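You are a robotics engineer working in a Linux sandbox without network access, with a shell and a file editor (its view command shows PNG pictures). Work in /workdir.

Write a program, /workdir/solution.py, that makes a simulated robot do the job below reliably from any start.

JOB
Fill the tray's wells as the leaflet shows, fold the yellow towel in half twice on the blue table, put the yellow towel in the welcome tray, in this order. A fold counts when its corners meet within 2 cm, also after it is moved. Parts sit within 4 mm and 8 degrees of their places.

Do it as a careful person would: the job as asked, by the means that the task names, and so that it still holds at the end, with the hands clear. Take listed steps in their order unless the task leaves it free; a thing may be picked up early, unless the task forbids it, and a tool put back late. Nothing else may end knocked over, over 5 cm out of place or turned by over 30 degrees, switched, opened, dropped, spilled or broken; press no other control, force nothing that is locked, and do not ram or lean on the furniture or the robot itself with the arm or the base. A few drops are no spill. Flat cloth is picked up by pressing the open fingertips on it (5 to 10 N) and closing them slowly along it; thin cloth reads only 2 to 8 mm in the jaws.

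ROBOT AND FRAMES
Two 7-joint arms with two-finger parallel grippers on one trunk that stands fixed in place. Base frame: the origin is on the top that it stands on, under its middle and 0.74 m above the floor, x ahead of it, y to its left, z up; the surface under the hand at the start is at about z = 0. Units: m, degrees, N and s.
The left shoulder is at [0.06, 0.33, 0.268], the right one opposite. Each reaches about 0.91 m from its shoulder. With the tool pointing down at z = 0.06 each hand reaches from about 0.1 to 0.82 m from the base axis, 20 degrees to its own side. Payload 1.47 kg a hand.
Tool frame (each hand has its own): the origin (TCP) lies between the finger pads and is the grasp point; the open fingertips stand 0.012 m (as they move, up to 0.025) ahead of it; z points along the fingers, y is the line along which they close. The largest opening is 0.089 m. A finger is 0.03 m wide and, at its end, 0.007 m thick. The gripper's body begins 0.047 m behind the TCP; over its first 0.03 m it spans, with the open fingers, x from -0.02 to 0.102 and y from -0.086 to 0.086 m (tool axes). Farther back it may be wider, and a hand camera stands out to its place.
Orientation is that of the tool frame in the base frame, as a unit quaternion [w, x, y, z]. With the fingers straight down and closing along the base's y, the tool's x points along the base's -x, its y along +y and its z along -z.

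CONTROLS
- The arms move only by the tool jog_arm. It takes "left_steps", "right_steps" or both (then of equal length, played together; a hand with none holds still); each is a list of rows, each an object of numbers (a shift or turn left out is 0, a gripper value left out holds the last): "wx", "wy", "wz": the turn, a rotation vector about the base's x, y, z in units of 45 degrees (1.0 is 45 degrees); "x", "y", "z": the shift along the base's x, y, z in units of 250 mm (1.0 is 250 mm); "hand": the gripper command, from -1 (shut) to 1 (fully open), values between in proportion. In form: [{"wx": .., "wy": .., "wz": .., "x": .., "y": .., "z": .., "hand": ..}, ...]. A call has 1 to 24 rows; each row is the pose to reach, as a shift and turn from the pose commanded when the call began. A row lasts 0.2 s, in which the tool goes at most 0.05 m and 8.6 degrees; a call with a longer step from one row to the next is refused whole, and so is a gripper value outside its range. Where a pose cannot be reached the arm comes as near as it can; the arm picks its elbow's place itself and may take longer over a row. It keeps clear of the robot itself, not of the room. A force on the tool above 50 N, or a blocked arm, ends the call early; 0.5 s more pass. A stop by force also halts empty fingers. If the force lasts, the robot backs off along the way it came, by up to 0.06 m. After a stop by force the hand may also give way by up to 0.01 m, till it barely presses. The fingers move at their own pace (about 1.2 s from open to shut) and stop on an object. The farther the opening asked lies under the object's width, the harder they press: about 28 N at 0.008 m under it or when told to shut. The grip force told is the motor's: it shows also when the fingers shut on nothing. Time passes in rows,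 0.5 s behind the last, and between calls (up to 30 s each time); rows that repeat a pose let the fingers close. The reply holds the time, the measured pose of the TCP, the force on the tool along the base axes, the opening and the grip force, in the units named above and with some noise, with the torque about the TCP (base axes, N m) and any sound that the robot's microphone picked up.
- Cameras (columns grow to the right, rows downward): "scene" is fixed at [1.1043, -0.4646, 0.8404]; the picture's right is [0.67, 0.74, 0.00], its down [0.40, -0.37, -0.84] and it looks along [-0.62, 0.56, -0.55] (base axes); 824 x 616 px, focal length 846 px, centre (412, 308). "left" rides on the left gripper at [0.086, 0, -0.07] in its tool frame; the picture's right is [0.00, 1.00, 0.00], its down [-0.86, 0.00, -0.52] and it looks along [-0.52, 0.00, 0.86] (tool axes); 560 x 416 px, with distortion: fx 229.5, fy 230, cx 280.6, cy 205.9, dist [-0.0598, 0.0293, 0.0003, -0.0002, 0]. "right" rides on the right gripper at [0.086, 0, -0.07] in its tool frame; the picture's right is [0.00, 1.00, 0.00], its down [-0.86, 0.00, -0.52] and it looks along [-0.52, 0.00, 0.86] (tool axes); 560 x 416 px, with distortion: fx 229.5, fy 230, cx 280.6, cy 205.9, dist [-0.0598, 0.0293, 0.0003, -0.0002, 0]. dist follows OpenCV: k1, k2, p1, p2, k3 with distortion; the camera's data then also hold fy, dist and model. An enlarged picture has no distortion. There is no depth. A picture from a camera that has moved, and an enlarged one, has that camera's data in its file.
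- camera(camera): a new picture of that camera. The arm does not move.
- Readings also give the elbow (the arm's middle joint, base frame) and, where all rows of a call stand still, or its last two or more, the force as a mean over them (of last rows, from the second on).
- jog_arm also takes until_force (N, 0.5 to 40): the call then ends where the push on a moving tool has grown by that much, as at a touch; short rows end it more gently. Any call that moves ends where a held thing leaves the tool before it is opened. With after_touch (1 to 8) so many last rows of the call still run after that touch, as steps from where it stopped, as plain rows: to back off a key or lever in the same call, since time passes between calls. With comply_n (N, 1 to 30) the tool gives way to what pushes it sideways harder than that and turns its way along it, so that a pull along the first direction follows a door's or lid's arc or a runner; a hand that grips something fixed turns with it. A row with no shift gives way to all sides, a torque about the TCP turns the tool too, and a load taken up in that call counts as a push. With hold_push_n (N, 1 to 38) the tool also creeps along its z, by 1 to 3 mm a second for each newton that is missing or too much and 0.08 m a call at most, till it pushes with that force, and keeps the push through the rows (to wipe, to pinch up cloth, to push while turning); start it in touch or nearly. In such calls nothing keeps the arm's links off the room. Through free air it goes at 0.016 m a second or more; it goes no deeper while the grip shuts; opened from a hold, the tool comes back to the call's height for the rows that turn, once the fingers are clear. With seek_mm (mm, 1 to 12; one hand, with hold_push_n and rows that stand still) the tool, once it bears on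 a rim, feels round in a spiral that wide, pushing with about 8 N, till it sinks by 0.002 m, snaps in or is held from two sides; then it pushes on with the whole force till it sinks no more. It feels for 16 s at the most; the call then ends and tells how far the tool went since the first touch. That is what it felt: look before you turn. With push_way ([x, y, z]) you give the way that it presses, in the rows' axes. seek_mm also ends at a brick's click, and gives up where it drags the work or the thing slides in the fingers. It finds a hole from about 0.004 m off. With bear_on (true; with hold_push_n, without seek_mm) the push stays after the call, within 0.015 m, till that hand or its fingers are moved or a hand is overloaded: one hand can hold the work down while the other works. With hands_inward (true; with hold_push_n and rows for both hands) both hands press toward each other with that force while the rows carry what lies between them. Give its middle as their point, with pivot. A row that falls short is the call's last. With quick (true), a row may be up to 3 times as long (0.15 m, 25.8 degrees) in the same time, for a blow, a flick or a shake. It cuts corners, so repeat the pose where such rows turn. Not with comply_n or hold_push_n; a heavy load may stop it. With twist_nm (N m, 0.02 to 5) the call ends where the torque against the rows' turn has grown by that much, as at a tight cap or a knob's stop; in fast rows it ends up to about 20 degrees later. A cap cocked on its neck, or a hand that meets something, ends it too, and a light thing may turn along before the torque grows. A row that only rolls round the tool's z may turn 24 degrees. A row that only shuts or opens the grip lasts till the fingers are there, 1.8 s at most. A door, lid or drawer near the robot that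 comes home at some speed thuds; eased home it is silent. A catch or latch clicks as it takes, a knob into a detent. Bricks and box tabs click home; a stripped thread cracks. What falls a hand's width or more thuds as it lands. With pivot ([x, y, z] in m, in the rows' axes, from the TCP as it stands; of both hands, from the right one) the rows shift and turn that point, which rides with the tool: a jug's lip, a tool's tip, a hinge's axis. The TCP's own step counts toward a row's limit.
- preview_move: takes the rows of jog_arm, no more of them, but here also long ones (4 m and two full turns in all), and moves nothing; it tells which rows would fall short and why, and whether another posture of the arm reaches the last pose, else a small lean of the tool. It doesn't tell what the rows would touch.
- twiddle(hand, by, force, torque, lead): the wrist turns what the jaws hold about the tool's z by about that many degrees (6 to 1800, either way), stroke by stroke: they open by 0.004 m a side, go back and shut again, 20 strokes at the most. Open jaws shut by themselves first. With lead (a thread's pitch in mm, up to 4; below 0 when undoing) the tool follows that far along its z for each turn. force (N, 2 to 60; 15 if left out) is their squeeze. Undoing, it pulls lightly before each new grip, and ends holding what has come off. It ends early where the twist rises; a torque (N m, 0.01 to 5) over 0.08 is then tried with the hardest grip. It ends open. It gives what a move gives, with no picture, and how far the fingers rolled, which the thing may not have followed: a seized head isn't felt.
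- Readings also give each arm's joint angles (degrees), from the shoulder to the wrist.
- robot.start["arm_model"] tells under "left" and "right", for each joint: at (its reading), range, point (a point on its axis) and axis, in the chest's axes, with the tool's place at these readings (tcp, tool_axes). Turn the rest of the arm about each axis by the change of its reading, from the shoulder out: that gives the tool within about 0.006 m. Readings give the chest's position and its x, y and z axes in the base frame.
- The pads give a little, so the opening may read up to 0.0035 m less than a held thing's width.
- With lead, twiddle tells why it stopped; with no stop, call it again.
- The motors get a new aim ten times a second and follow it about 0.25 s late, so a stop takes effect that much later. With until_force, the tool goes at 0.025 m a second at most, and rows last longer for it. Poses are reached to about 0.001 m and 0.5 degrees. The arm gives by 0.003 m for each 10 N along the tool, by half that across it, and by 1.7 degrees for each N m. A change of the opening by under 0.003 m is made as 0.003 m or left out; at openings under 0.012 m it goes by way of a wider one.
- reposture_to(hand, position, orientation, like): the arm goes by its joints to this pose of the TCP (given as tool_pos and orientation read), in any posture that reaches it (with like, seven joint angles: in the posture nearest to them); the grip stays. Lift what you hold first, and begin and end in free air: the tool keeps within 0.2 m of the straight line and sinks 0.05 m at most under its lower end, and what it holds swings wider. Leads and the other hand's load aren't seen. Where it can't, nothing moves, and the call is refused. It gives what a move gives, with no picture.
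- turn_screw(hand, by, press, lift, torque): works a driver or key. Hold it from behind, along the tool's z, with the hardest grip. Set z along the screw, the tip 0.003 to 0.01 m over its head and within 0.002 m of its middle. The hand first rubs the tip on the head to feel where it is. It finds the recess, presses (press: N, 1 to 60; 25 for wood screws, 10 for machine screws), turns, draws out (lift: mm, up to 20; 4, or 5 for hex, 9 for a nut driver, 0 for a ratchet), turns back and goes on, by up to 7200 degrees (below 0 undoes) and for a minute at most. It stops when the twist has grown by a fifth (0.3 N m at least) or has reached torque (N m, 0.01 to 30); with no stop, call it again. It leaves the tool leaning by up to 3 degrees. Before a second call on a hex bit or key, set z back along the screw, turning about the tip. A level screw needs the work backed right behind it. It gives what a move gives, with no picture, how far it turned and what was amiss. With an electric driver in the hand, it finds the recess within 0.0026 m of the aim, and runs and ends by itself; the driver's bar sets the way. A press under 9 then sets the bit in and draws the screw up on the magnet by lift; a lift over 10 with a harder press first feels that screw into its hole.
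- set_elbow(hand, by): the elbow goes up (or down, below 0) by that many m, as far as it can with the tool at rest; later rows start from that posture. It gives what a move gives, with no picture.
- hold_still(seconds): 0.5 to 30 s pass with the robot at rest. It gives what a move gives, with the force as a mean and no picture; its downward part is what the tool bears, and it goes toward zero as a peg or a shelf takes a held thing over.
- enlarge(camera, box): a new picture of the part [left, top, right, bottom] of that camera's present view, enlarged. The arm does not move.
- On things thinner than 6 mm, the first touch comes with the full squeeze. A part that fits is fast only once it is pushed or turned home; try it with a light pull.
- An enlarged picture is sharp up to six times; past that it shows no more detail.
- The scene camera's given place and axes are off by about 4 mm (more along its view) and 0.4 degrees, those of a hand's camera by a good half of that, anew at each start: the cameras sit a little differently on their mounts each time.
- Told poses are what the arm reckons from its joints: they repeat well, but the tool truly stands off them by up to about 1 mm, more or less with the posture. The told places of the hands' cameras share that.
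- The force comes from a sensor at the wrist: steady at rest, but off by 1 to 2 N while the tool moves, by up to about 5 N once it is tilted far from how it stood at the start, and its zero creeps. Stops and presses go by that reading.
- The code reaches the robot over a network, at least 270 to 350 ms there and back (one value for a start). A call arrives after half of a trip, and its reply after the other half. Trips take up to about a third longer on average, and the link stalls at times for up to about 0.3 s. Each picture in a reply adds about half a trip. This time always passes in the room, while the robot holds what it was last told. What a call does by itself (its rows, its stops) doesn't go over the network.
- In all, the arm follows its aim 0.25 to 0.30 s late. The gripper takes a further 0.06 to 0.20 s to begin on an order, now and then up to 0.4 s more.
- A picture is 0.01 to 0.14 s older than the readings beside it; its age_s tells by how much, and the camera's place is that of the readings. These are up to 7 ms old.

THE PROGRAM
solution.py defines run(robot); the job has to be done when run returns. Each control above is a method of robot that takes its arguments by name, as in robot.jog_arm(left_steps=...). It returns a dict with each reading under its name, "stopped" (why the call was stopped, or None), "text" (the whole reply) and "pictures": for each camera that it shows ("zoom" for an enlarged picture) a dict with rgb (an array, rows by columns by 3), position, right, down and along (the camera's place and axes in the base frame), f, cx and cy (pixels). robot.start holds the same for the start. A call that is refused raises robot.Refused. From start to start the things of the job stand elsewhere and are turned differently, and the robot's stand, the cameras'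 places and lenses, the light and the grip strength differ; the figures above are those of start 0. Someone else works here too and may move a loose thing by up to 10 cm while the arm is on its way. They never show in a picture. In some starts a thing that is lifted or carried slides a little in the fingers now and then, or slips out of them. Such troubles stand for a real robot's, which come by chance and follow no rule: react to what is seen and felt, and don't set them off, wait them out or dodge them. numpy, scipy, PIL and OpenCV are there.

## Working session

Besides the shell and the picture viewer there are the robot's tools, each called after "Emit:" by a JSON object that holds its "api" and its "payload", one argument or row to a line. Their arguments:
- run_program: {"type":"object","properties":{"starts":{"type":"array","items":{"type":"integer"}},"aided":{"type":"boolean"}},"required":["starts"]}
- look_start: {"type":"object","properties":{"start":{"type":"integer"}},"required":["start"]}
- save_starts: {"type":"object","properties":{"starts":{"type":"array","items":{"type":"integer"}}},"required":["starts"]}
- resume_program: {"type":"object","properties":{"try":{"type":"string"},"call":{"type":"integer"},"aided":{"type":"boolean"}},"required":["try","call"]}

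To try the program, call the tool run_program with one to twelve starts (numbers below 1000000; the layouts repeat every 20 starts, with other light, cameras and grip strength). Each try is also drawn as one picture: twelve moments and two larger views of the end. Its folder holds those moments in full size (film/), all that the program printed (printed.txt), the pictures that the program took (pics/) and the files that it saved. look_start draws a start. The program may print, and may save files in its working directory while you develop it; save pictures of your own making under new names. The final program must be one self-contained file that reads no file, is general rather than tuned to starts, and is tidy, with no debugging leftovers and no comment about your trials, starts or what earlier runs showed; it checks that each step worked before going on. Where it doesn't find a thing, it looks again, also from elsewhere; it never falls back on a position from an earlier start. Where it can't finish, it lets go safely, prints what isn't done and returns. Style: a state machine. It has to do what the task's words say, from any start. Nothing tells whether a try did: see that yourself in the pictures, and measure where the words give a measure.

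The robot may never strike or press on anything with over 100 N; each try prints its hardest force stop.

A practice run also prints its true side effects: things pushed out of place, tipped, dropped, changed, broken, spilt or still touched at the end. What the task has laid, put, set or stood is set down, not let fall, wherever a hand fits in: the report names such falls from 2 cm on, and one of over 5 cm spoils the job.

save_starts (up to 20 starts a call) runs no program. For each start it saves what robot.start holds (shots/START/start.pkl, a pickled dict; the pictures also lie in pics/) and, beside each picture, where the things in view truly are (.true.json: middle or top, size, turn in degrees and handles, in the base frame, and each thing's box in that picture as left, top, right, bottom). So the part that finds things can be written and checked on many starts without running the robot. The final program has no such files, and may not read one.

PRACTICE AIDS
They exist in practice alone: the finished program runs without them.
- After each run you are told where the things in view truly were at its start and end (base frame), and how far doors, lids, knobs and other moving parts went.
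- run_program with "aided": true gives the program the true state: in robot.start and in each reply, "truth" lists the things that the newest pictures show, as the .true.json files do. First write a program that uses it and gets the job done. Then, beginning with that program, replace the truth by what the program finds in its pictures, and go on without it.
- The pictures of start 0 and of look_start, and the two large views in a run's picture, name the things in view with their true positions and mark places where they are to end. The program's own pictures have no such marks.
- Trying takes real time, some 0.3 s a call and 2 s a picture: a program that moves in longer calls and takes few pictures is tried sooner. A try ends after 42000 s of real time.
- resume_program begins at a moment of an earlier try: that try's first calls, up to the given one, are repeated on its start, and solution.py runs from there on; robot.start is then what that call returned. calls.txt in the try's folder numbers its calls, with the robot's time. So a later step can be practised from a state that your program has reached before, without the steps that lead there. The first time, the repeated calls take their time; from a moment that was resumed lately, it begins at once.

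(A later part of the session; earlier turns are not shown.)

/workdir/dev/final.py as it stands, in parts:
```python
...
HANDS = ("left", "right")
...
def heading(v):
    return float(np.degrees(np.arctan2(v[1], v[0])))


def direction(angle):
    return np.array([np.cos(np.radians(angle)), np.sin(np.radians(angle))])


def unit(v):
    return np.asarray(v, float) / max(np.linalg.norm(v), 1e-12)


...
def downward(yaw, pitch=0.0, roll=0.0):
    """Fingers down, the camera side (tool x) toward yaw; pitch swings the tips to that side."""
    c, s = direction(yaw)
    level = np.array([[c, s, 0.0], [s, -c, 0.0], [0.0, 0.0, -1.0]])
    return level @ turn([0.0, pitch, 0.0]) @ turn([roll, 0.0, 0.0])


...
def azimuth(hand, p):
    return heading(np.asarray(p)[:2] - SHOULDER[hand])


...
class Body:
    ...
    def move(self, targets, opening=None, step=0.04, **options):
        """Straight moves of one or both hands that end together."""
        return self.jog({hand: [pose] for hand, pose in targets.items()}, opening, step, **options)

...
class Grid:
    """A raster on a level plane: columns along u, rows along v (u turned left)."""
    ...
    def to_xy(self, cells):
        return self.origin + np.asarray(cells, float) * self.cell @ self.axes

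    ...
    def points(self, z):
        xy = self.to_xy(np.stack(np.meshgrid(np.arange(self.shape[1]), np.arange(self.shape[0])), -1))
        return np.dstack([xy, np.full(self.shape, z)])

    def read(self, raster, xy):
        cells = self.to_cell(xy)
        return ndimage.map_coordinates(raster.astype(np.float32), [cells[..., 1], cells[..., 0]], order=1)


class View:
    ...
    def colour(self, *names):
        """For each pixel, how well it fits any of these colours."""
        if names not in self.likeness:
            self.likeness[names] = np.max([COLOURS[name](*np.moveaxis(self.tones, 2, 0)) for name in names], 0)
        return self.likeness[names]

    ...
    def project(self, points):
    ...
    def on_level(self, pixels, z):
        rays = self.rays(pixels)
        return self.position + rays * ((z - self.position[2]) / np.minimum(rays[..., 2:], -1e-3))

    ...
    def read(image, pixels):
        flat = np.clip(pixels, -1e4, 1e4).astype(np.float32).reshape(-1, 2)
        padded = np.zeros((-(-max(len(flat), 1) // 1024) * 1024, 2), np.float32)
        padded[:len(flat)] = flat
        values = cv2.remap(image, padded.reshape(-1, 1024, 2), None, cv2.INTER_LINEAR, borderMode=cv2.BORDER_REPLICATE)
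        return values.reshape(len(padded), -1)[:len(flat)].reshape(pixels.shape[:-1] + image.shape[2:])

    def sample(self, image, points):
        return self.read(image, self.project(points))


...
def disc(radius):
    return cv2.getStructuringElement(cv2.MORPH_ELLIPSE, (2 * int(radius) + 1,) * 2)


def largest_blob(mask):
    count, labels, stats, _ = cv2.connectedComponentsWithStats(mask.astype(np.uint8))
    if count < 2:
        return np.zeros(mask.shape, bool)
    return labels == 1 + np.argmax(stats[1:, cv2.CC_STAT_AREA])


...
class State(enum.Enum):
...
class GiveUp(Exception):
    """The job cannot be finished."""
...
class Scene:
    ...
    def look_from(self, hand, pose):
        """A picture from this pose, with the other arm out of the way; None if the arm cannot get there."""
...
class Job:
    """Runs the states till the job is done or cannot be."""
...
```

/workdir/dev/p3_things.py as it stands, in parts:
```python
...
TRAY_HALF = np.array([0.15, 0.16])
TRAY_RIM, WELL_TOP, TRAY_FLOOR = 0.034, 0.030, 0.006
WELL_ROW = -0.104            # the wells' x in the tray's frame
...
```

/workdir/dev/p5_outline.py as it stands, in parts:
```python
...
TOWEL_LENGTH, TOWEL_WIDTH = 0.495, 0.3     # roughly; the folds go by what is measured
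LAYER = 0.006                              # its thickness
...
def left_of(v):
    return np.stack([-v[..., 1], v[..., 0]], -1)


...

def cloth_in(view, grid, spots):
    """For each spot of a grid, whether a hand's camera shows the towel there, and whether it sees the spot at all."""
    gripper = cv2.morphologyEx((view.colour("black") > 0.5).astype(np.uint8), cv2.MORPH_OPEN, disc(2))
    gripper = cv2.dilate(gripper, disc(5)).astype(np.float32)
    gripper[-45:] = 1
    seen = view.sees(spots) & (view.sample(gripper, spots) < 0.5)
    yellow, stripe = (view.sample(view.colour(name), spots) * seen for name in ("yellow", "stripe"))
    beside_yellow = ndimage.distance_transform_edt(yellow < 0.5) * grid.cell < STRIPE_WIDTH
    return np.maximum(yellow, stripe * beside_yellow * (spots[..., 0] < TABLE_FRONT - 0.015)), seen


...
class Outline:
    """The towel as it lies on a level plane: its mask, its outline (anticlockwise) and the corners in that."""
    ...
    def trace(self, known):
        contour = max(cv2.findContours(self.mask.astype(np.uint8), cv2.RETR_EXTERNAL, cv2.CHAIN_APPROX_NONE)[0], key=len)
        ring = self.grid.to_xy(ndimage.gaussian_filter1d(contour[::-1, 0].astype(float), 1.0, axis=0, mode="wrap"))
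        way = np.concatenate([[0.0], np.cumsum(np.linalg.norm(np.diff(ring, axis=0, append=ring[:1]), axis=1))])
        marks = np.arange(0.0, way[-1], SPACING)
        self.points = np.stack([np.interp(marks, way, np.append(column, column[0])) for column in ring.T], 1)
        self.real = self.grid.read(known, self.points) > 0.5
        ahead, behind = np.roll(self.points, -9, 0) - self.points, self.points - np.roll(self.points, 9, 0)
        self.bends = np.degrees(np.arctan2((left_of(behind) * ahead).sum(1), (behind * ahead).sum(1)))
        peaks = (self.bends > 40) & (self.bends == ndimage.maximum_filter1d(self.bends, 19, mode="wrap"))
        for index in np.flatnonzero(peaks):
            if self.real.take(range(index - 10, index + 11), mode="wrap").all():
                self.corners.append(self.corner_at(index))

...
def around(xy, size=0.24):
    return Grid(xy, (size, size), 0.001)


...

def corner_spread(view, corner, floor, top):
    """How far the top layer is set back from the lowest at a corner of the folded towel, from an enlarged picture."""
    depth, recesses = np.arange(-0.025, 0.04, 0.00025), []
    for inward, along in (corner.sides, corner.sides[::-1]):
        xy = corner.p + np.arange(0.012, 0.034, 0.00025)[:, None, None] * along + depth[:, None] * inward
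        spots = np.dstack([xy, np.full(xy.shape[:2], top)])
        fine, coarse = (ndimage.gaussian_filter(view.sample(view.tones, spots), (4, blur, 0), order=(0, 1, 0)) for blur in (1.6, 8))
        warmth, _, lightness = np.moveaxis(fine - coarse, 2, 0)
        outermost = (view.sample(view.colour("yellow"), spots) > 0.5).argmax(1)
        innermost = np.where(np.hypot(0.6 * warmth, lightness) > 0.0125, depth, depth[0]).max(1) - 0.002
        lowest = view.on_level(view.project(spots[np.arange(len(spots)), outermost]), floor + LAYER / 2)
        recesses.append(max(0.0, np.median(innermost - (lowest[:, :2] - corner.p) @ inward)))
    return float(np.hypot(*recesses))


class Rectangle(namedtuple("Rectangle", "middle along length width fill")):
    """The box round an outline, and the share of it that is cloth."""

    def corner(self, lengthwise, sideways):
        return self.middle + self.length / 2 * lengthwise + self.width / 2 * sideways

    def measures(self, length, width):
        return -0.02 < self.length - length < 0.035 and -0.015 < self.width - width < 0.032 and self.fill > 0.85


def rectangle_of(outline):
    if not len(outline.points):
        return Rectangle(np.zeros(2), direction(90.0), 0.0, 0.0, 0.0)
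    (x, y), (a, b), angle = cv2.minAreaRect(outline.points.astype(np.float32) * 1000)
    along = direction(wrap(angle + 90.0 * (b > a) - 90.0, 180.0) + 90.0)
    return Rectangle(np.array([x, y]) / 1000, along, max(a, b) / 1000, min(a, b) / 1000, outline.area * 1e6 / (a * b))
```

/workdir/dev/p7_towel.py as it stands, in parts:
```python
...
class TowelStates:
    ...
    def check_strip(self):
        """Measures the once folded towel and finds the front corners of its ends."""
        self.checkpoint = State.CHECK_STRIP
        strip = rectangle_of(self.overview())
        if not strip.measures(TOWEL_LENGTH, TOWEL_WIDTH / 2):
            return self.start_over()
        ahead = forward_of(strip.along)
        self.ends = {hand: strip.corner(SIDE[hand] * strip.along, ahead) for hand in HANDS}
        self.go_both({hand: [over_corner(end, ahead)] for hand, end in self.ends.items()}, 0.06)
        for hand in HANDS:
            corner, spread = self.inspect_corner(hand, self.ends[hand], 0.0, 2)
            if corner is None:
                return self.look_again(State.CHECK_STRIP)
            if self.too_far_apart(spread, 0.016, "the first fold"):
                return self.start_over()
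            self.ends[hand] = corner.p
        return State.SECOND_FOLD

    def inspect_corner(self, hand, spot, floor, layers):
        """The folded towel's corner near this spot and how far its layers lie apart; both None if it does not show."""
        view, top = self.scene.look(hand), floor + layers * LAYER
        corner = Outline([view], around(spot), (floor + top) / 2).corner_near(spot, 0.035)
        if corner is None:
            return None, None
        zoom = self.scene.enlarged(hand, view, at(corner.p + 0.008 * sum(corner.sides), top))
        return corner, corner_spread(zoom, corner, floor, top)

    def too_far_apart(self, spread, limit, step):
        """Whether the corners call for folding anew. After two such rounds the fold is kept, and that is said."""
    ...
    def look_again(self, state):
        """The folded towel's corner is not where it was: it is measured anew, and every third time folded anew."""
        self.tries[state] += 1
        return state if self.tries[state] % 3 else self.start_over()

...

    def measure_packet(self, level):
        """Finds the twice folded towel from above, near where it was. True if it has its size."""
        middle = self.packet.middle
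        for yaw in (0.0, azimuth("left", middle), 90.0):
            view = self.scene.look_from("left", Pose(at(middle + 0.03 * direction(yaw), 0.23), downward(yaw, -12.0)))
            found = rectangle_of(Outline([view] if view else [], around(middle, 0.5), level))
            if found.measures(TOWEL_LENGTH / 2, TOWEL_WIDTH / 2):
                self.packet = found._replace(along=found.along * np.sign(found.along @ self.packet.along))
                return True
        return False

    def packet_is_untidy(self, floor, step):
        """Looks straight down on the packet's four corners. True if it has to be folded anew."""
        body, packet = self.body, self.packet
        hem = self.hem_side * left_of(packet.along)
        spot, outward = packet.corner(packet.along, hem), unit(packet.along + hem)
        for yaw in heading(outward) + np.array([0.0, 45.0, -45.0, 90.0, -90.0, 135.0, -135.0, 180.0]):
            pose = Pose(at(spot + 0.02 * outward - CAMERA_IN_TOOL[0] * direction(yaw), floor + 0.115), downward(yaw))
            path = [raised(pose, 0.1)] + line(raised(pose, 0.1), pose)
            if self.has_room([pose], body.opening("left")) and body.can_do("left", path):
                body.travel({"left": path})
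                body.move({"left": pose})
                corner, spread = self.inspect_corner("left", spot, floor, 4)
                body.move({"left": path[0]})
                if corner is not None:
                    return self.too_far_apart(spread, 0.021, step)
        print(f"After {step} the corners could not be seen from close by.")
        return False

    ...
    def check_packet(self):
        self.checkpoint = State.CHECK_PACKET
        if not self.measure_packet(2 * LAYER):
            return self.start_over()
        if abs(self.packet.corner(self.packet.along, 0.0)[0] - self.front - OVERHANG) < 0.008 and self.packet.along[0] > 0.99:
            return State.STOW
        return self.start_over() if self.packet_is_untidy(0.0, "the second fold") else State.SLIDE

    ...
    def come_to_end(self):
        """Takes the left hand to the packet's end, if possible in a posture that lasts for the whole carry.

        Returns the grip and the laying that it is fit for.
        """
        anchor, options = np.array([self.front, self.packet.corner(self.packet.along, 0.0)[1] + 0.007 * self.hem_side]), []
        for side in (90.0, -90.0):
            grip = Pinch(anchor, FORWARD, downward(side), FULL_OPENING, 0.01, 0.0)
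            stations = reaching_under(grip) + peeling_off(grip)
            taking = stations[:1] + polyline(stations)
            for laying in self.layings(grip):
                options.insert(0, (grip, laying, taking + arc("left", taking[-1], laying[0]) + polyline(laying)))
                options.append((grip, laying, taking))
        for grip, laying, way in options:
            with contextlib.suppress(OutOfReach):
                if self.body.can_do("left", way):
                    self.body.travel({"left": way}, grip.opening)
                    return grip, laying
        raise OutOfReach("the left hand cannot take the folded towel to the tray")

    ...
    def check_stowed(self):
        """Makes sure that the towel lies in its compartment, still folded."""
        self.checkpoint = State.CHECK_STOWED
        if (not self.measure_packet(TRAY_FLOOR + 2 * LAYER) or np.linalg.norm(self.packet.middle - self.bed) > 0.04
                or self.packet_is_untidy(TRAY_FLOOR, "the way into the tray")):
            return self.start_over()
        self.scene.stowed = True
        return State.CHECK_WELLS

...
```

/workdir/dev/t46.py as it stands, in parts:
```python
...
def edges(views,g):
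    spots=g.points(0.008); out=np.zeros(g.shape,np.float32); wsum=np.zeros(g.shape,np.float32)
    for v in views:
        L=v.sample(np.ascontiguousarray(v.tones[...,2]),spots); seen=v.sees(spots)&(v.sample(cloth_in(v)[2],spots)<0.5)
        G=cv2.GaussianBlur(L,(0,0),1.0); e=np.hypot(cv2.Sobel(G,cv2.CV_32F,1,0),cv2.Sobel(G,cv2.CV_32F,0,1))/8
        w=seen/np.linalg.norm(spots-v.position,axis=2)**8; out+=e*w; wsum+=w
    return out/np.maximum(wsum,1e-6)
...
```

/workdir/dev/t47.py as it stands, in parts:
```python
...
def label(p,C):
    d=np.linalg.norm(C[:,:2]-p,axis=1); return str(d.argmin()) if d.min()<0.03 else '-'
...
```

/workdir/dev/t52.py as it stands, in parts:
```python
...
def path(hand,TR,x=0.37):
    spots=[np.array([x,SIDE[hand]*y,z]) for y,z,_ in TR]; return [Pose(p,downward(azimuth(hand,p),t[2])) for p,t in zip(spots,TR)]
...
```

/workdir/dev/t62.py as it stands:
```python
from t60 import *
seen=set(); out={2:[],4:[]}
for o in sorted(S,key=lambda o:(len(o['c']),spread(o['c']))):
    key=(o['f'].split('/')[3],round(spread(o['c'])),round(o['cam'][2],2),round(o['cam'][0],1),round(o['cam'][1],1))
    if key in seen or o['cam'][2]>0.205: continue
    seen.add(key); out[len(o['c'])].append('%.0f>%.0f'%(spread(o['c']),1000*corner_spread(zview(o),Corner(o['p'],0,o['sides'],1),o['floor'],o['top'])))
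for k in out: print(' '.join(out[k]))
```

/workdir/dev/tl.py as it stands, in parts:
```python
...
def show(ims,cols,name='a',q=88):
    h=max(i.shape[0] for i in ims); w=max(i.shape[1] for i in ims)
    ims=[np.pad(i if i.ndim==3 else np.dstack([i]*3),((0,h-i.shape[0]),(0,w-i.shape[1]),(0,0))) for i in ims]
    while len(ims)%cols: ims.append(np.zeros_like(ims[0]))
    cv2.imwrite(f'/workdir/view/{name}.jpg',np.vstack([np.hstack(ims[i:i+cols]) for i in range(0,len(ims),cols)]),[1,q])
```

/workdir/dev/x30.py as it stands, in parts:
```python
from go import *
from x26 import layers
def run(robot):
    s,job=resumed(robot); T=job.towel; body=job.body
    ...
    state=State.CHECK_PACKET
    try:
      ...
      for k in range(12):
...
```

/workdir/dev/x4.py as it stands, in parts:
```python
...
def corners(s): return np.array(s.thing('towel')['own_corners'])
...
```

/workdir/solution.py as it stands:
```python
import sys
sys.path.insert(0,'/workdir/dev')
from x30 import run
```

```bash
cd /workdir/dev; python3 - <<'E'
def sub(f,a,b):
    s=open(f).read(); assert s.count(a)==1,(f,a,s.count(a)); open(f,'w').write(s.replace(a,b))
f='p5_outline.py'; s=open(f).read()
sub(f,s[s.index('def corner_spread'):s.index('class Rectangle(')],'''def corner_spread(view, corner, floor, top):
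    """How far apart the layers' tips lie at a corner of the folded towel, from an enlarged picture.

    The lower tips show in the outline, and the top one as the tip of the innermost face without edges.
    """
    inward = unit(sum(corner.sides))
    grid = Grid(corner.p + 0.015 * inward, (0.08, 0.08), 0.00025, heading(inward) - 45.0)
    spots = grid.points(top)
    tones, depth = view.sample(view.tones, spots), (spots[..., :2] - corner.p) @ inward
    cloth = (view.sample(view.colour("yellow"), spots) > 0.5) & (tones[..., 2] > np.median(tones[depth > 0.03, 2]) - 1.0)
    cloth = ndimage.binary_fill_holes(largest_blob(cv2.morphologyEx(cloth.astype(np.uint8), cv2.MORPH_CLOSE, disc(4))))
    if cloth.mean() < 0.2:
        return None
    fine, coarse = (np.stack(np.gradient(cv2.GaussianBlur(tones, (0, 0), blur), axis=(0, 1))) for blur in (1.5, 8))
    contrast = np.sqrt((((fine - coarse) * [0.6, 0.0, 1.0]) ** 2).sum((0, 3)))
    plain = cloth & (contrast < max(0.0125, 3 * np.median(contrast[cloth])))
    faces, count = ndimage.label(cv2.morphologyEx(plain.astype(np.uint8), cv2.MORPH_OPEN, disc(8)))
    if not count:
        return None
    face = faces == 1 + np.argmax(ndimage.sum(np.exp(depth / 0.006), faces, np.arange(count) + 1))
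    tips = [spots[face][depth[face].argmin(), :2] - 0.003 * inward]
    ring = grid.to_xy(border_of(cv2.GaussianBlur(cloth.astype(np.float32), (0, 0), 2) > 0.5))
    bends = bends_of(ring, 14)
    sharp = (bends > 35) & (bends == ndimage.maximum_filter1d(bends, 15, mode="wrap"))
    for tip in [ring[(ring @ inward).argmin()], *ring[sharp & (np.linalg.norm(ring - corner.p, axis=1) < 0.035)]]:
        if np.linalg.norm(tip - tips[0]) > 0.004:
            tips.append(view.on_level(view.project(at(tip, top)), floor + LAYER)[:2])
    return float(np.linalg.norm(np.array(tips)[:, None] - tips, axis=2).max())


''')
sub(f,'''def cloth_in(''','''def border_of(mask):
    """The cells round a mask's largest blob, anticlockwise."""
    return max(cv2.findContours(mask.astype(np.uint8), cv2.RETR_EXTERNAL, cv2.CHAIN_APPROX_NONE)[0], key=len)[::-1, 0].astype(float)


def bends_of(ring, span):
    """How far a closed line turns left at each point, between the points `span` places before and after it."""
    ahead, behind = np.roll(ring, -span, 0) - ring, ring - np.roll(ring, span, 0)
    return np.degrees(np.arctan2((left_of(behind) * ahead).sum(1), (behind * ahead).sum(1)))


def cloth_in(''')
sub(f,'''        contour = max(cv2.findContours(self.mask.astype(np.uint8), cv2.RETR_EXTERNAL, cv2.CHAIN_APPROX_NONE)[0], key=len)
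        ring = self.grid.to_xy(ndimage.gaussian_filter1d(contour[::-1, 0].astype(float), 1.0, axis=0, mode="wrap"))
''','''        ring = self.grid.to_xy(ndimage.gaussian_filter1d(border_of(self.mask), 1.0, axis=0, mode="wrap"))
''')
sub(f,'''        ahead, behind = np.roll(self.points, -9, 0) - self.points, self.points - np.roll(self.points, 9, 0)
        self.bends = np.degrees(np.arctan2((left_of(behind) * ahead).sum(1), (behind * ahead).sum(1)))
''','''        self.bends = bends_of(self.points, 9)
''')
f='p7_towel.py'
sub(f,'''            if corner is None:
                return self.look_again(State.CHECK_STRIP)
            if self.too''','''            if spread is None:
                return self.look_again(State.CHECK_STRIP)
            if self.too''')
sub(f,'''"""The folded towel's corner near this spot and how far its layers lie apart; both None if it does not show."""''','''"""The folded towel's corner near this spot and how far its layers lie apart; None for what does not show."""''')
sub(f,'''                corner, spread = self.inspect_corner("left", spot, floor, 4)
                body.move({"left": path[0]})
                if corner is not None:
                    return self.too_far_apart(spread, 0.021, step)''','''                _, spread = self.inspect_corner("left", spot, floor, 4)
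                body.move({"left": path[0]})
                if spread is not None:
                    return self.too_far_apart(spread, limit, step)''')
sub(f,'''def packet_is_untidy(self, floor, step):
        """Looks straight down on the packet's four corners.''','''def packet_is_untidy(self, floor, limit, step):
        """Looks at the packet's four corners from just outside them.''')
sub(f,'spot + 0.02 * outward','spot + 0.05 * outward')
sub(f,'self.packet_is_untidy(0.0, "the second fold")','self.packet_is_untidy(0.0, 0.017, "the second fold")')
sub(f,'self.packet_is_untidy(TRAY_FLOOR, "the way','self.packet_is_untidy(TRAY_FLOOR, 0.0195, "the way')
sub(f,' + 0.007 * self.hem_side]), []',']), []')
s=open(f).read()
sub(f,s[s.index('    def measure_packet'):s.index('    def packet_is_untidy')],'''    def measure_packet(self, level):
        """Finds the twice folded towel from above, near where it was. True if it has its size."""
        measured = False
        for yaw in (0.0, azimuth("left", self.packet.middle), 90.0):
            middle = self.packet.middle
            view = self.scene.look_from("left", Pose(at(middle + 0.03 * direction(yaw), 0.245), downward(yaw, -9.0)))
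            outline = Outline([view] if view else [], around(middle, 0.5), level)
            found = rectangle_of(outline)
            if found.measures(TOWEL_LENGTH / 2, TOWEL_WIDTH / 2):
                self.packet, measured = found._replace(along=found.along * np.sign(found.along @ self.packet.along)), True
                if outline.real.mean() > 0.97:
                    break
        return measured

''')
sub('p3_things.py','TRAY_RIM, WELL_TOP, TRAY_FLOOR = 0.034, 0.030, 0.006','WELL_TOP, TRAY_FLOOR = 0.030, 0.006')
E
grep -n "TRAY_RIM" p*.py; sed -i "s/1000\*corner_spread(\(.*\))))$/1000*(corner_spread(\1) or -1)))/" t62.py; python3 t62.py; (python3 t45.py "" "range(0,10)" > o0.txt 2>&1 & python3 t45.py "" "range(10,20)" > o1.txt 2>&1; wait); cat o0.txt o1.txt | cut -d' ' -f1,5-
```

```text
4>4 4>4 4>2 4>5 5>4 5>5 6>5 6>6 6>5 7>6 7>6 7>-1000 7>7 8>6 8>7 8>8 8>-1000 9>6 9>7 9>9 9>9 9>10 9>7 9>9 10>10 10>10 10>10 10>11 10>10 10>10 11>10 11>11 11>11 11>11 11>12 12>12 12>11 12>13 13>13 14>15 14>14 14>14 14>14 14>13 15>14 16>16 17>16 18>16 18>16 21>21 25>11 31>31 36>21
7>6 7>9 8>9 8>8 8>9 8>10 8>9 8>8 9>8 9>10 9>8 9>10 9>11 9>11 9>11 9>9 9>9 10>9 10>11 10>11 10>12 10>11 10>6 10>6 10>12 10>10 11>11 11>11 11>11 11>14 12>11 13>13 13>13 13>14 13>11 13>12 14>16 16>16 18>15 18>20 19>19 19>21 19>18 19>20 20>20 20>24 20>13 20>15 22>22 24>23 24>24 25>26 25>24 26>27 26>9 30>30 30>30 31>30 31>31 31>32 31>28 37>36 51>48
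0 SE_F: CHPA: SL:R CHPA: ST:RR CHST: VIOW: LIUT:R VIEW_TOWEL [0.22, 0.22, 0.4, 0.36] []
1 SE_F: CHPA: SL: CHPA: ST:R CHST: VIOW: LIUT: VIEW_TOWEL [0.24] []
2 SE_F: CHPA: SL: CHPA: ST:RR CHST:R VIOW: LIUT: VIEW_TOWEL [0.37, 0.38, 0.25] []
3 SE_F: CHPA: SL: CHPA: ST:R CHST: VIOW: LIUT: VIEW_TOWEL [0.24] []
4 SE_F: CHPA: SL: CHPA: ST:R CHST: VIOW: LIUT:R VIEW_TOWEL [0.24, 0.26] []
5 SE_F: CHPA: SL: CHPA: ST:RR CHST: VIOW: LIUT:R VIEW_TOWEL [0.24, 0.4, 0.36] []
6 SE_F: CHPA: SL:RR CHPA: ST:R CHST:R VIOW: LIUT: VIEW_TOWEL [0.22, 0.21, 0.25, 0.25] []
7 SE_F: CHPA: SL: CHPA: ST:RRR CHST:RR VIOW: LIUT: VIEW_TOWEL [0.39, 0.36, 0.39, 0.26, 0.26] []
8 SE_F: CHPA: SL:RR CHPA: ST:R CHST: VIOW: LIUT:R VIEW_TOWEL [0.22, 0.21, 0.25, 0.26] []
9 SE_F: CHPA: SL: CHPA: ST:R CHST: VIOW: LIUT:R VIEW_TOWEL [0.24, 0.26] []
10 SE_F: CHPA: SL:RR CHPA: ST:RR CHST: VIOW: LIUT: VIEW_TOWEL [0.22, 0.21, 0.24, 0.4] []
11 SE_F: CHPA: SL: CHPA: ST:R CHST: VIOW: LIUT:RR VIEW_TOWEL [0.24, 0.37, 0.35] []
12 SE_F: CHPA: SL: CHPA: ST:RR CHST:R VIOW: LIUT: VIEW_TOWEL [0.38, 0.38, 0.26] []
13 SE_F: CHPA: SL: CHPA: ST:R CHST:RR VIOW:R LIUT: VIEW_TOWEL [0.24, 0.25, 0.24, 0.26] []
14 SE_F: CHPA: SL: CHPA: ST:R CHST: VIOW: LIUT: VIEW_TOWEL [0.24] []
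15 SE_F: CHPA: SL: CHPA: ST:RR CHST: VIOW: LIUT: VIEW_TOWEL [0.38, 0.38] []
16 SE_F: CHPA: SL: CHPA: ST:RR CHST: VIOW: LIUT: VIEW_TOWEL [0.38, 0.38] []
17 SE_F: CHPA: SL: CHPA: ST:R CHST: VIOW: LIUT:R VIEW_TOWEL [0.24, 0.26] []
18 SE_F: CHPA: SL: CHPA: ST:RR CHST:R VIOW: LIUT: VIEW_TOWEL [0.37, 0.38, 0.26] []
19 SE_F: CHPA: SL: CHPA: ST:RRR CHST: VIOW: LIUT: VIEW_TOWEL [0.39, 0.36, 0.39] []
```

```bash
cd /workdir/dev; cat >> build.py <<'E'
import sys
if 'spy' in sys.argv:
    open('/workdir/solution.py','a').write('''

class Logged:
    def __init__(self, robot):
        import time
        self.robot, self.start, self.Refused, self.file, self.n, self.clock = robot, robot.start, robot.Refused, open("log.txt", "w"), 0, time.time
        self.t0 = self.clock()

    def __getattr__(self, name):
        def call(**k):
            self.n += 1
            d = {a: (len(v) if a.endswith("steps") else v) for a, v in k.items() if a not in ("like", "orientation", "position")}
            try:
                r = getattr(self.robot, name)(**k)
            except self.Refused as e:
                print(self.n, "t", name, d, "REFUSED", e, file=self.file, flush=True)
                raise
            x = "".join(f" |{h[0]} {r[h + '_tool_pos']} o={r[h + '_opening']} F={r[h + '_ft_force']}" for h in HANDS
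                        if "left_tool_pos" in r and (h + "_steps" in k or k.get("hand") == h))
            ex = [l[:150] for l in r["text"].split("\\n") if any(w in l for w in ["sound", "heard", "short", "stopped"])]
            print(self.n, f"t={r.get('t', 0):.0f}/{self.clock() - self.t0:.0f}", name, d, x, *ex, file=self.file, flush=True)
            return r
        return call


def run(robot):
    logged = Logged(robot)
    job = Job(logged, robot.start)
    step = job.step

    def logged_step(state):
        print("#", state.name, logged.n, file=logged.file, flush=True)
        if logged.clock() - logged.t0 > 9000:
            raise GiveUp("the time is up")
        return step(state)
    job.step = logged_step
    job.run()
''')
E
python3 build.py spy; cd ..; python3 -c "import solution"
```

```text
lines 2712 unused [] longest 136
dups set()
```

Emit:
{"api": "run_program", "payload": {
  "starts": [38,39,40,41,42,43],
  "aided": false
}}

```text
start 38: the program ran to its end; ended at 627 s after 341 calls; force stops 0; side effects: none; picture: runs/056_start38/film.png
truly, at the start (base frame, m): oak welcome tray middle [0.266, 0.59, 0.017], turned -77.0 degrees; blue tooth tumbler middle [0.226, 0.0, 0.043], turned 136.0 degrees; little shampoo bottle middle [0.402, -0.003, 0.039], turned 85.0 degrees; little gel bottle middle [0.339, -0.134, 0.043], turned -49.0 degrees; little lotion bottle middle [0.212, 0.119, 0.046], turned 17.0 degrees; wrapped rose soap middle [0.097, -0.037, 0.031], turned -98.0 degrees; yellow towel middle [0.27, 0.196, 0.025], its own corners [[0.199, 0.173, 0.004], [0.293, 0.278, 0.003], [0.248, 0.229, 0.074], [0.352, 0.054, 0.003]], 22% lying open; blue table top [0.17, 0.3, 0.0], turned 90.0 degrees; welcome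 tray top [0.275, 0.553, 0.006], turned -77.0 degrees
truly, at the end (base frame, m): oak welcome tray middle [0.263, 0.59, 0.017], turned -76.0 degrees; blue tooth tumbler middle [0.351, 0.719, 0.049], turned 41.0 degrees; little shampoo bottle middle [0.287, 0.703, 0.045], turned -42.0 degrees; little gel bottle middle [0.235, 0.691, 0.049], turned -150.0 degrees; little lotion bottle middle [0.185, 0.679, 0.052], turned -12.0 degrees; wrapped rose soap middle [0.132, 0.665, 0.037], turned 104.0 degrees; yellow towel middle [0.272, 0.55, 0.018], its own corners [[0.408, 0.519, 0.021], [0.406, 0.517, 0.015], [0.406, 0.52, 0.009], [0.403, 0.515, 0.028]], 26% lying open; blue table top [0.17, 0.3, 0.0], turned 90.0 degrees; welcome tray top [0.272, 0.553, 0.006], turned -76.0 degrees; welcome tray leaflet middle [-0.047, 0.679, 0.133], turned 88.0 degrees
After the first fold the corners lie about 0.3 cm apart.
After the first fold the corners lie about 0.6 cm apart.
After the second fold the corners lie about 0.6 cm apart.
After the way into the tray the corners lie about 0.0 cm apart.
The wells are filled, and the towel lies folded in the tray.

start 39: the program ran to its end; ended at 1328 s after 685 calls; force stops 0; side effects: none; picture: runs/056_start39/film.png
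truly, at the start (base frame, m): oak welcome tray middle [0.265, 0.619, 0.017], turned -119.0 degrees; blue tooth tumbler middle [0.43, -0.15, 0.043], turned -102.0 degrees; little shampoo bottle middle [0.25, -0.104, 0.039], turned 91.0 degrees; little gel bottle middle [0.433, 0.112, 0.043], turned -59.0 degrees; little lotion bottle middle [0.206, 0.055, 0.046], turned -45.0 degrees; wrapped rose soap middle [0.411, 0.006, 0.031], turned -58.0 degrees; yellow towel middle [0.269, 0.237, 0.022], its own corners [[0.184, 0.179, 0.009], [0.289, 0.323, 0.003], [0.279, 0.257, 0.067], [0.341, 0.091, 0.003]], 26% lying open; blue table top [0.17, 0.3, 0.0], turned 90.0 degrees; welcome tray top [0.246, 0.586, 0.006], turned -119.0 degrees
truly, at the end (base frame, m): oak welcome tray middle [0.265, 0.619, 0.017], turned -119.0 degrees; blue tooth tumbler middle [0.418, 0.653, 0.049], turned 107.0 degrees; little shampoo bottle middle [0.36, 0.686, 0.045], turned -55.0 degrees; little gel bottle middle [0.314, 0.711, 0.049], turned 118.0 degrees; little lotion bottle middle [0.268, 0.738, 0.052], turned 172.0 degrees; wrapped rose soap middle [0.221, 0.764, 0.037], turned 60.0 degrees; yellow towel middle [0.22, -0.011, 0.011], its own corners [[0.101, -0.195, 0.004], [0.226, 0.252, 0.003], [0.37, 0.174, 0.003], [0.217, -0.27, 0.003]], 52% lying open; blue table top [0.17, 0.3, 0.0], turned 90.0 degrees; welcome tray top [0.247, 0.586, 0.006], turned -119.0 degrees
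After the first fold the corners lie about 0.0 cm apart.
After the first fold the corners lie about 0.6 cm apart.
After the second fold the corners lie about 1.9 cm apart.
After the first fold the corners lie about 0.0 cm apart.
After the first fold the corners lie about 0.4 cm apart.
After the second fold the corners lie about 1.5 cm apart.
After the second fold the corners lie about 1.7 cm apart.
After the way into the tray the corners lie about 3.9 cm apart.
SPREAD: stopped in row 3 (right hand): the held thing left the tool
Stopped, since the time is up. Not done: the towel is not folded twice; the towel is not in the tray.

start 40: the program ran to its end; ended at 1162 s after 598 calls; force stops 0; side effects: none; picture: runs/056_start40/film.png
truly, at the start (base frame, m): oak welcome tray middle [0.231, 0.631, 0.017], turned -168.0 degrees; blue tooth tumbler middle [0.416, -0.024, 0.043], turned -115.0 degrees; little shampoo bottle middle [0.173, -0.052, 0.039], turned -3.0 degrees; little gel bottle middle [0.103, 0.21, 0.043], turned -34.0 degrees; little lotion bottle middle [0.395, 0.061, 0.046], turned -12.0 degrees; wrapped rose soap middle [0.079, -0.085, 0.031], turned 41.0 degrees; yellow towel middle [0.315, 0.212, 0.023], its own corners [[0.236, 0.146, 0.009], [0.335, 0.295, 0.003], [0.315, 0.238, 0.07], [0.381, 0.068, 0.003]], 25% lying open; blue table top [0.17, 0.3, 0.0], turned 90.0 degrees; welcome tray top [0.194, 0.623, 0.006], turned -168.0 degrees
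truly, at the end (base frame, m): oak welcome tray middle [0.231, 0.636, 0.017], turned -168.0 degrees; blue tooth tumbler middle [0.357, 0.545, 0.049], turned 38.0 degrees; little shampoo bottle middle [0.343, 0.61, 0.045], turned 166.0 degrees; little gel bottle middle [0.332, 0.662, 0.049], turned 119.0 degrees; little lotion bottle middle [0.322, 0.712, 0.052], turned 129.0 degrees; wrapped rose soap middle [0.311, 0.765, 0.037], turned -168.0 degrees; yellow towel middle [0.196, 0.625, 0.019], its own corners [[0.236, 0.758, 0.034], [0.234, 0.748, 0.009], [0.241, 0.749, 0.014], [0.236, 0.764, 0.02]], 26% lying open; blue table top [0.17, 0.3, 0.0], turned 90.0 degrees; welcome tray top [0.194, 0.628, 0.006], turned -168.0 degrees; welcome tray leaflet middle [-0.064, 0.67, 0.133], turned 90.0 degrees
After the first fold the corners lie about 0.0 cm apart.
After the first fold the corners lie about 0.4 cm apart.
After the second fold the corners lie about 1.5 cm apart.
After the way into the tray the corners lie about 0.8 cm apart.
The wells are filled, and the towel lies folded in the tray.

start 41: the program ran to its end; ended at 699 s after 372 calls; force stops 0; side effects: none; picture: runs/056_start41/film.png
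truly, at the start (base frame, m): oak welcome tray middle [0.244, 0.678, 0.017], turned 78.0 degrees; blue tooth tumbler middle [0.172, 0.04, 0.043], turned -26.0 degrees; little shampoo bottle middle [0.265, 0.028, 0.039], turned 55.0 degrees; little gel bottle middle [0.367, -0.09, 0.043], turned -115.0 degrees; little lotion bottle middle [0.479, 0.158, 0.046], turned -24.0 degrees; wrapped rose soap middle [0.322, 0.038, 0.031], turned 79.0 degrees; yellow towel middle [0.284, 0.238, 0.022], its own corners [[0.196, 0.189, 0.009], [0.313, 0.321, 0.003], [0.296, 0.258, 0.064], [0.343, 0.087, 0.003]], 25% lying open; welcome tray top [0.251, 0.715, 0.006], turned 78.0 degrees
truly, at the end (base frame, m): oak welcome tray middle [0.244, 0.678, 0.017], turned 78.0 degrees; blue tooth tumbler middle [0.109, 0.6, 0.049], turned 31.0 degrees; little shampoo bottle middle [0.174, 0.587, 0.045], turned -164.0 degrees; little gel bottle middle [0.226, 0.576, 0.049], turned -72.0 degrees; little lotion bottle middle [0.275, 0.565, 0.052], turned -16.0 degrees; wrapped rose soap middle [0.33, 0.554, 0.037], turned 78.0 degrees; yellow towel middle [0.249, 0.725, 0.018], its own corners [[0.14, 0.817, 0.023], [0.146, 0.817, 0.015], [0.146, 0.804, 0.01], [0.148, 0.816, 0.027]], 26% lying open; blue table top [0.17, 0.3, 0.0], turned 90.0 degrees; welcome tray top [0.251, 0.715, 0.006], turned 78.0 degrees; welcome tray leaflet middle [-0.064, 0.686, 0.133], turned 90.0 degrees
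After the first fold the corners lie about 0.0 cm apart.
After the first fold the corners lie about 1.0 cm apart.
After the second fold the corners lie about 0.8 cm apart.
After the second fold the corners lie about 0.8 cm apart.
After the way into the tray the corners lie about 1.9 cm apart.
The wells are filled, and the towel lies folded in the tray.

start 42: the program ran to its end; ended at 603 s after 335 calls; force stops 0; side effects: none; picture: runs/056_start42/film.png
truly, at the start (base frame, m): oak welcome tray middle [0.279, 0.588, 0.017], turned 89.0 degrees; blue tooth tumbler middle [0.282, -0.175, 0.043], turned 56.0 degrees; little shampoo bottle middle [0.462, -0.267, 0.039], turned 36.0 degrees; little gel bottle middle [0.44, 0.154, 0.043], turned 27.0 degrees; little lotion bottle middle [0.186, -0.314, 0.046], turned 37.0 degrees; wrapped rose soap middle [0.377, -0.16, 0.031], turned 74.0 degrees; yellow towel middle [0.32, 0.12, 0.022], its own corners [[0.247, 0.049, 0.009], [0.325, 0.209, 0.003], [0.337, 0.138, 0.063], [0.415, -0.011, 0.003]], 26% lying open; welcome tray top [0.279, 0.626, 0.006], turned 89.0 degrees
truly, at the end (base frame, m): oak welcome tray middle [0.279, 0.588, 0.017], turned 89.0 degrees; blue tooth tumbler middle [0.162, 0.486, 0.049], turned 172.0 degrees; little shampoo bottle middle [0.228, 0.486, 0.045], turned 114.0 degrees; little gel bottle middle [0.281, 0.484, 0.049], turned 26.0 degrees; little lotion bottle middle [0.332, 0.483, 0.052], turned 48.0 degrees; wrapped rose soap middle [0.387, 0.482, 0.037], turned 89.0 degrees; yellow towel middle [0.281, 0.624, 0.018], its own corners [[0.405, 0.562, 0.024], [0.406, 0.558, 0.018], [0.406, 0.563, 0.01], [0.398, 0.562, 0.031]], 26% lying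 open; blue table top [0.17, 0.2, 0.0], turned 90.0 degrees; welcome tray top [0.28, 0.626, 0.006], turned 89.0 degrees; welcome tray leaflet middle [-0.015, 0.64, 0.133], turned 90.0 degrees
TAKE: the jaws did not close on the tumbler
After the first fold the corners lie about 0.2 cm apart.
After the first fold the corners lie about 0.9 cm apart.
After the second fold the corners lie about 1.0 cm apart.
After the way into the tray the corners lie about 0.6 cm apart.
The wells are filled, and the towel lies folded in the tray.

start 43: the program ran to its end; ended at 479 s after 266 calls; force stops 0; side effects: none; picture: runs/056_start43/film.png
truly, at the start (base frame, m): oak welcome tray middle [0.278, 0.709, 0.017], turned 125.0 degrees; blue tooth tumbler middle [0.201, 0.076, 0.043], turned -2.0 degrees; little shampoo bottle middle [0.461, 0.031, 0.039], turned 49.0 degrees; little gel bottle middle [0.186, -0.256, 0.043], turned 174.0 degrees; little lotion bottle middle [0.175, -0.148, 0.046], turned -123.0 degrees; wrapped rose soap middle [0.432, -0.107, 0.031], turned 125.0 degrees; yellow towel middle [0.329, 0.279, 0.022], its own corners [[0.257, 0.205, 0.01], [0.336, 0.366, 0.003], [0.34, 0.299, 0.065], [0.427, 0.148, 0.003]], 25% lying open; welcome tray top [0.256, 0.74, 0.006], turned 125.0 degrees
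truly, at the end (base frame, m): oak welcome tray middle [0.278, 0.709, 0.017], turned 125.0 degrees; blue tooth tumbler middle [0.242, 0.557, 0.049], turned 107.0 degrees; little shampoo bottle middle [0.298, 0.596, 0.045], turned 118.0 degrees; little gel bottle middle [0.341, 0.626, 0.049], turned -97.0 degrees; little lotion bottle middle [0.08, 0.134, 0.013], turned -38.0 degrees; wrapped rose soap middle [0.432, -0.107, 0.031], turned 125.0 degrees; yellow towel middle [0.329, 0.279, 0.022], its own corners [[0.257, 0.205, 0.01], [0.336, 0.366, 0.003], [0.34, 0.299, 0.065], [0.427, 0.148, 0.003]], 25% lying open; blue table top [0.17, 0.3, 0.0], turned 90.0 degrees; welcome tray top [0.256, 0.74, 0.006], turned 125.0 degrees
SEAT: stopped in row 4 (left hand): the held thing left the tool
TAKE: the left arm has no safe way there
SEAT: stopped in row 6 (left hand): the held thing left the tool
TAKE: stopped in row 9 (left hand): the held thing left the tool
TAKE: stopped in row 7 (left hand): the held thing left the tool
SET_DOWN: stopped in row 11 (left hand): the held thing left the tool
Stopped, since the lotion could not be put into its well. Not done: the lotion is not in its well; the soap is not in its well; the towel is not folded twice; the towel is not in the tray.
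```

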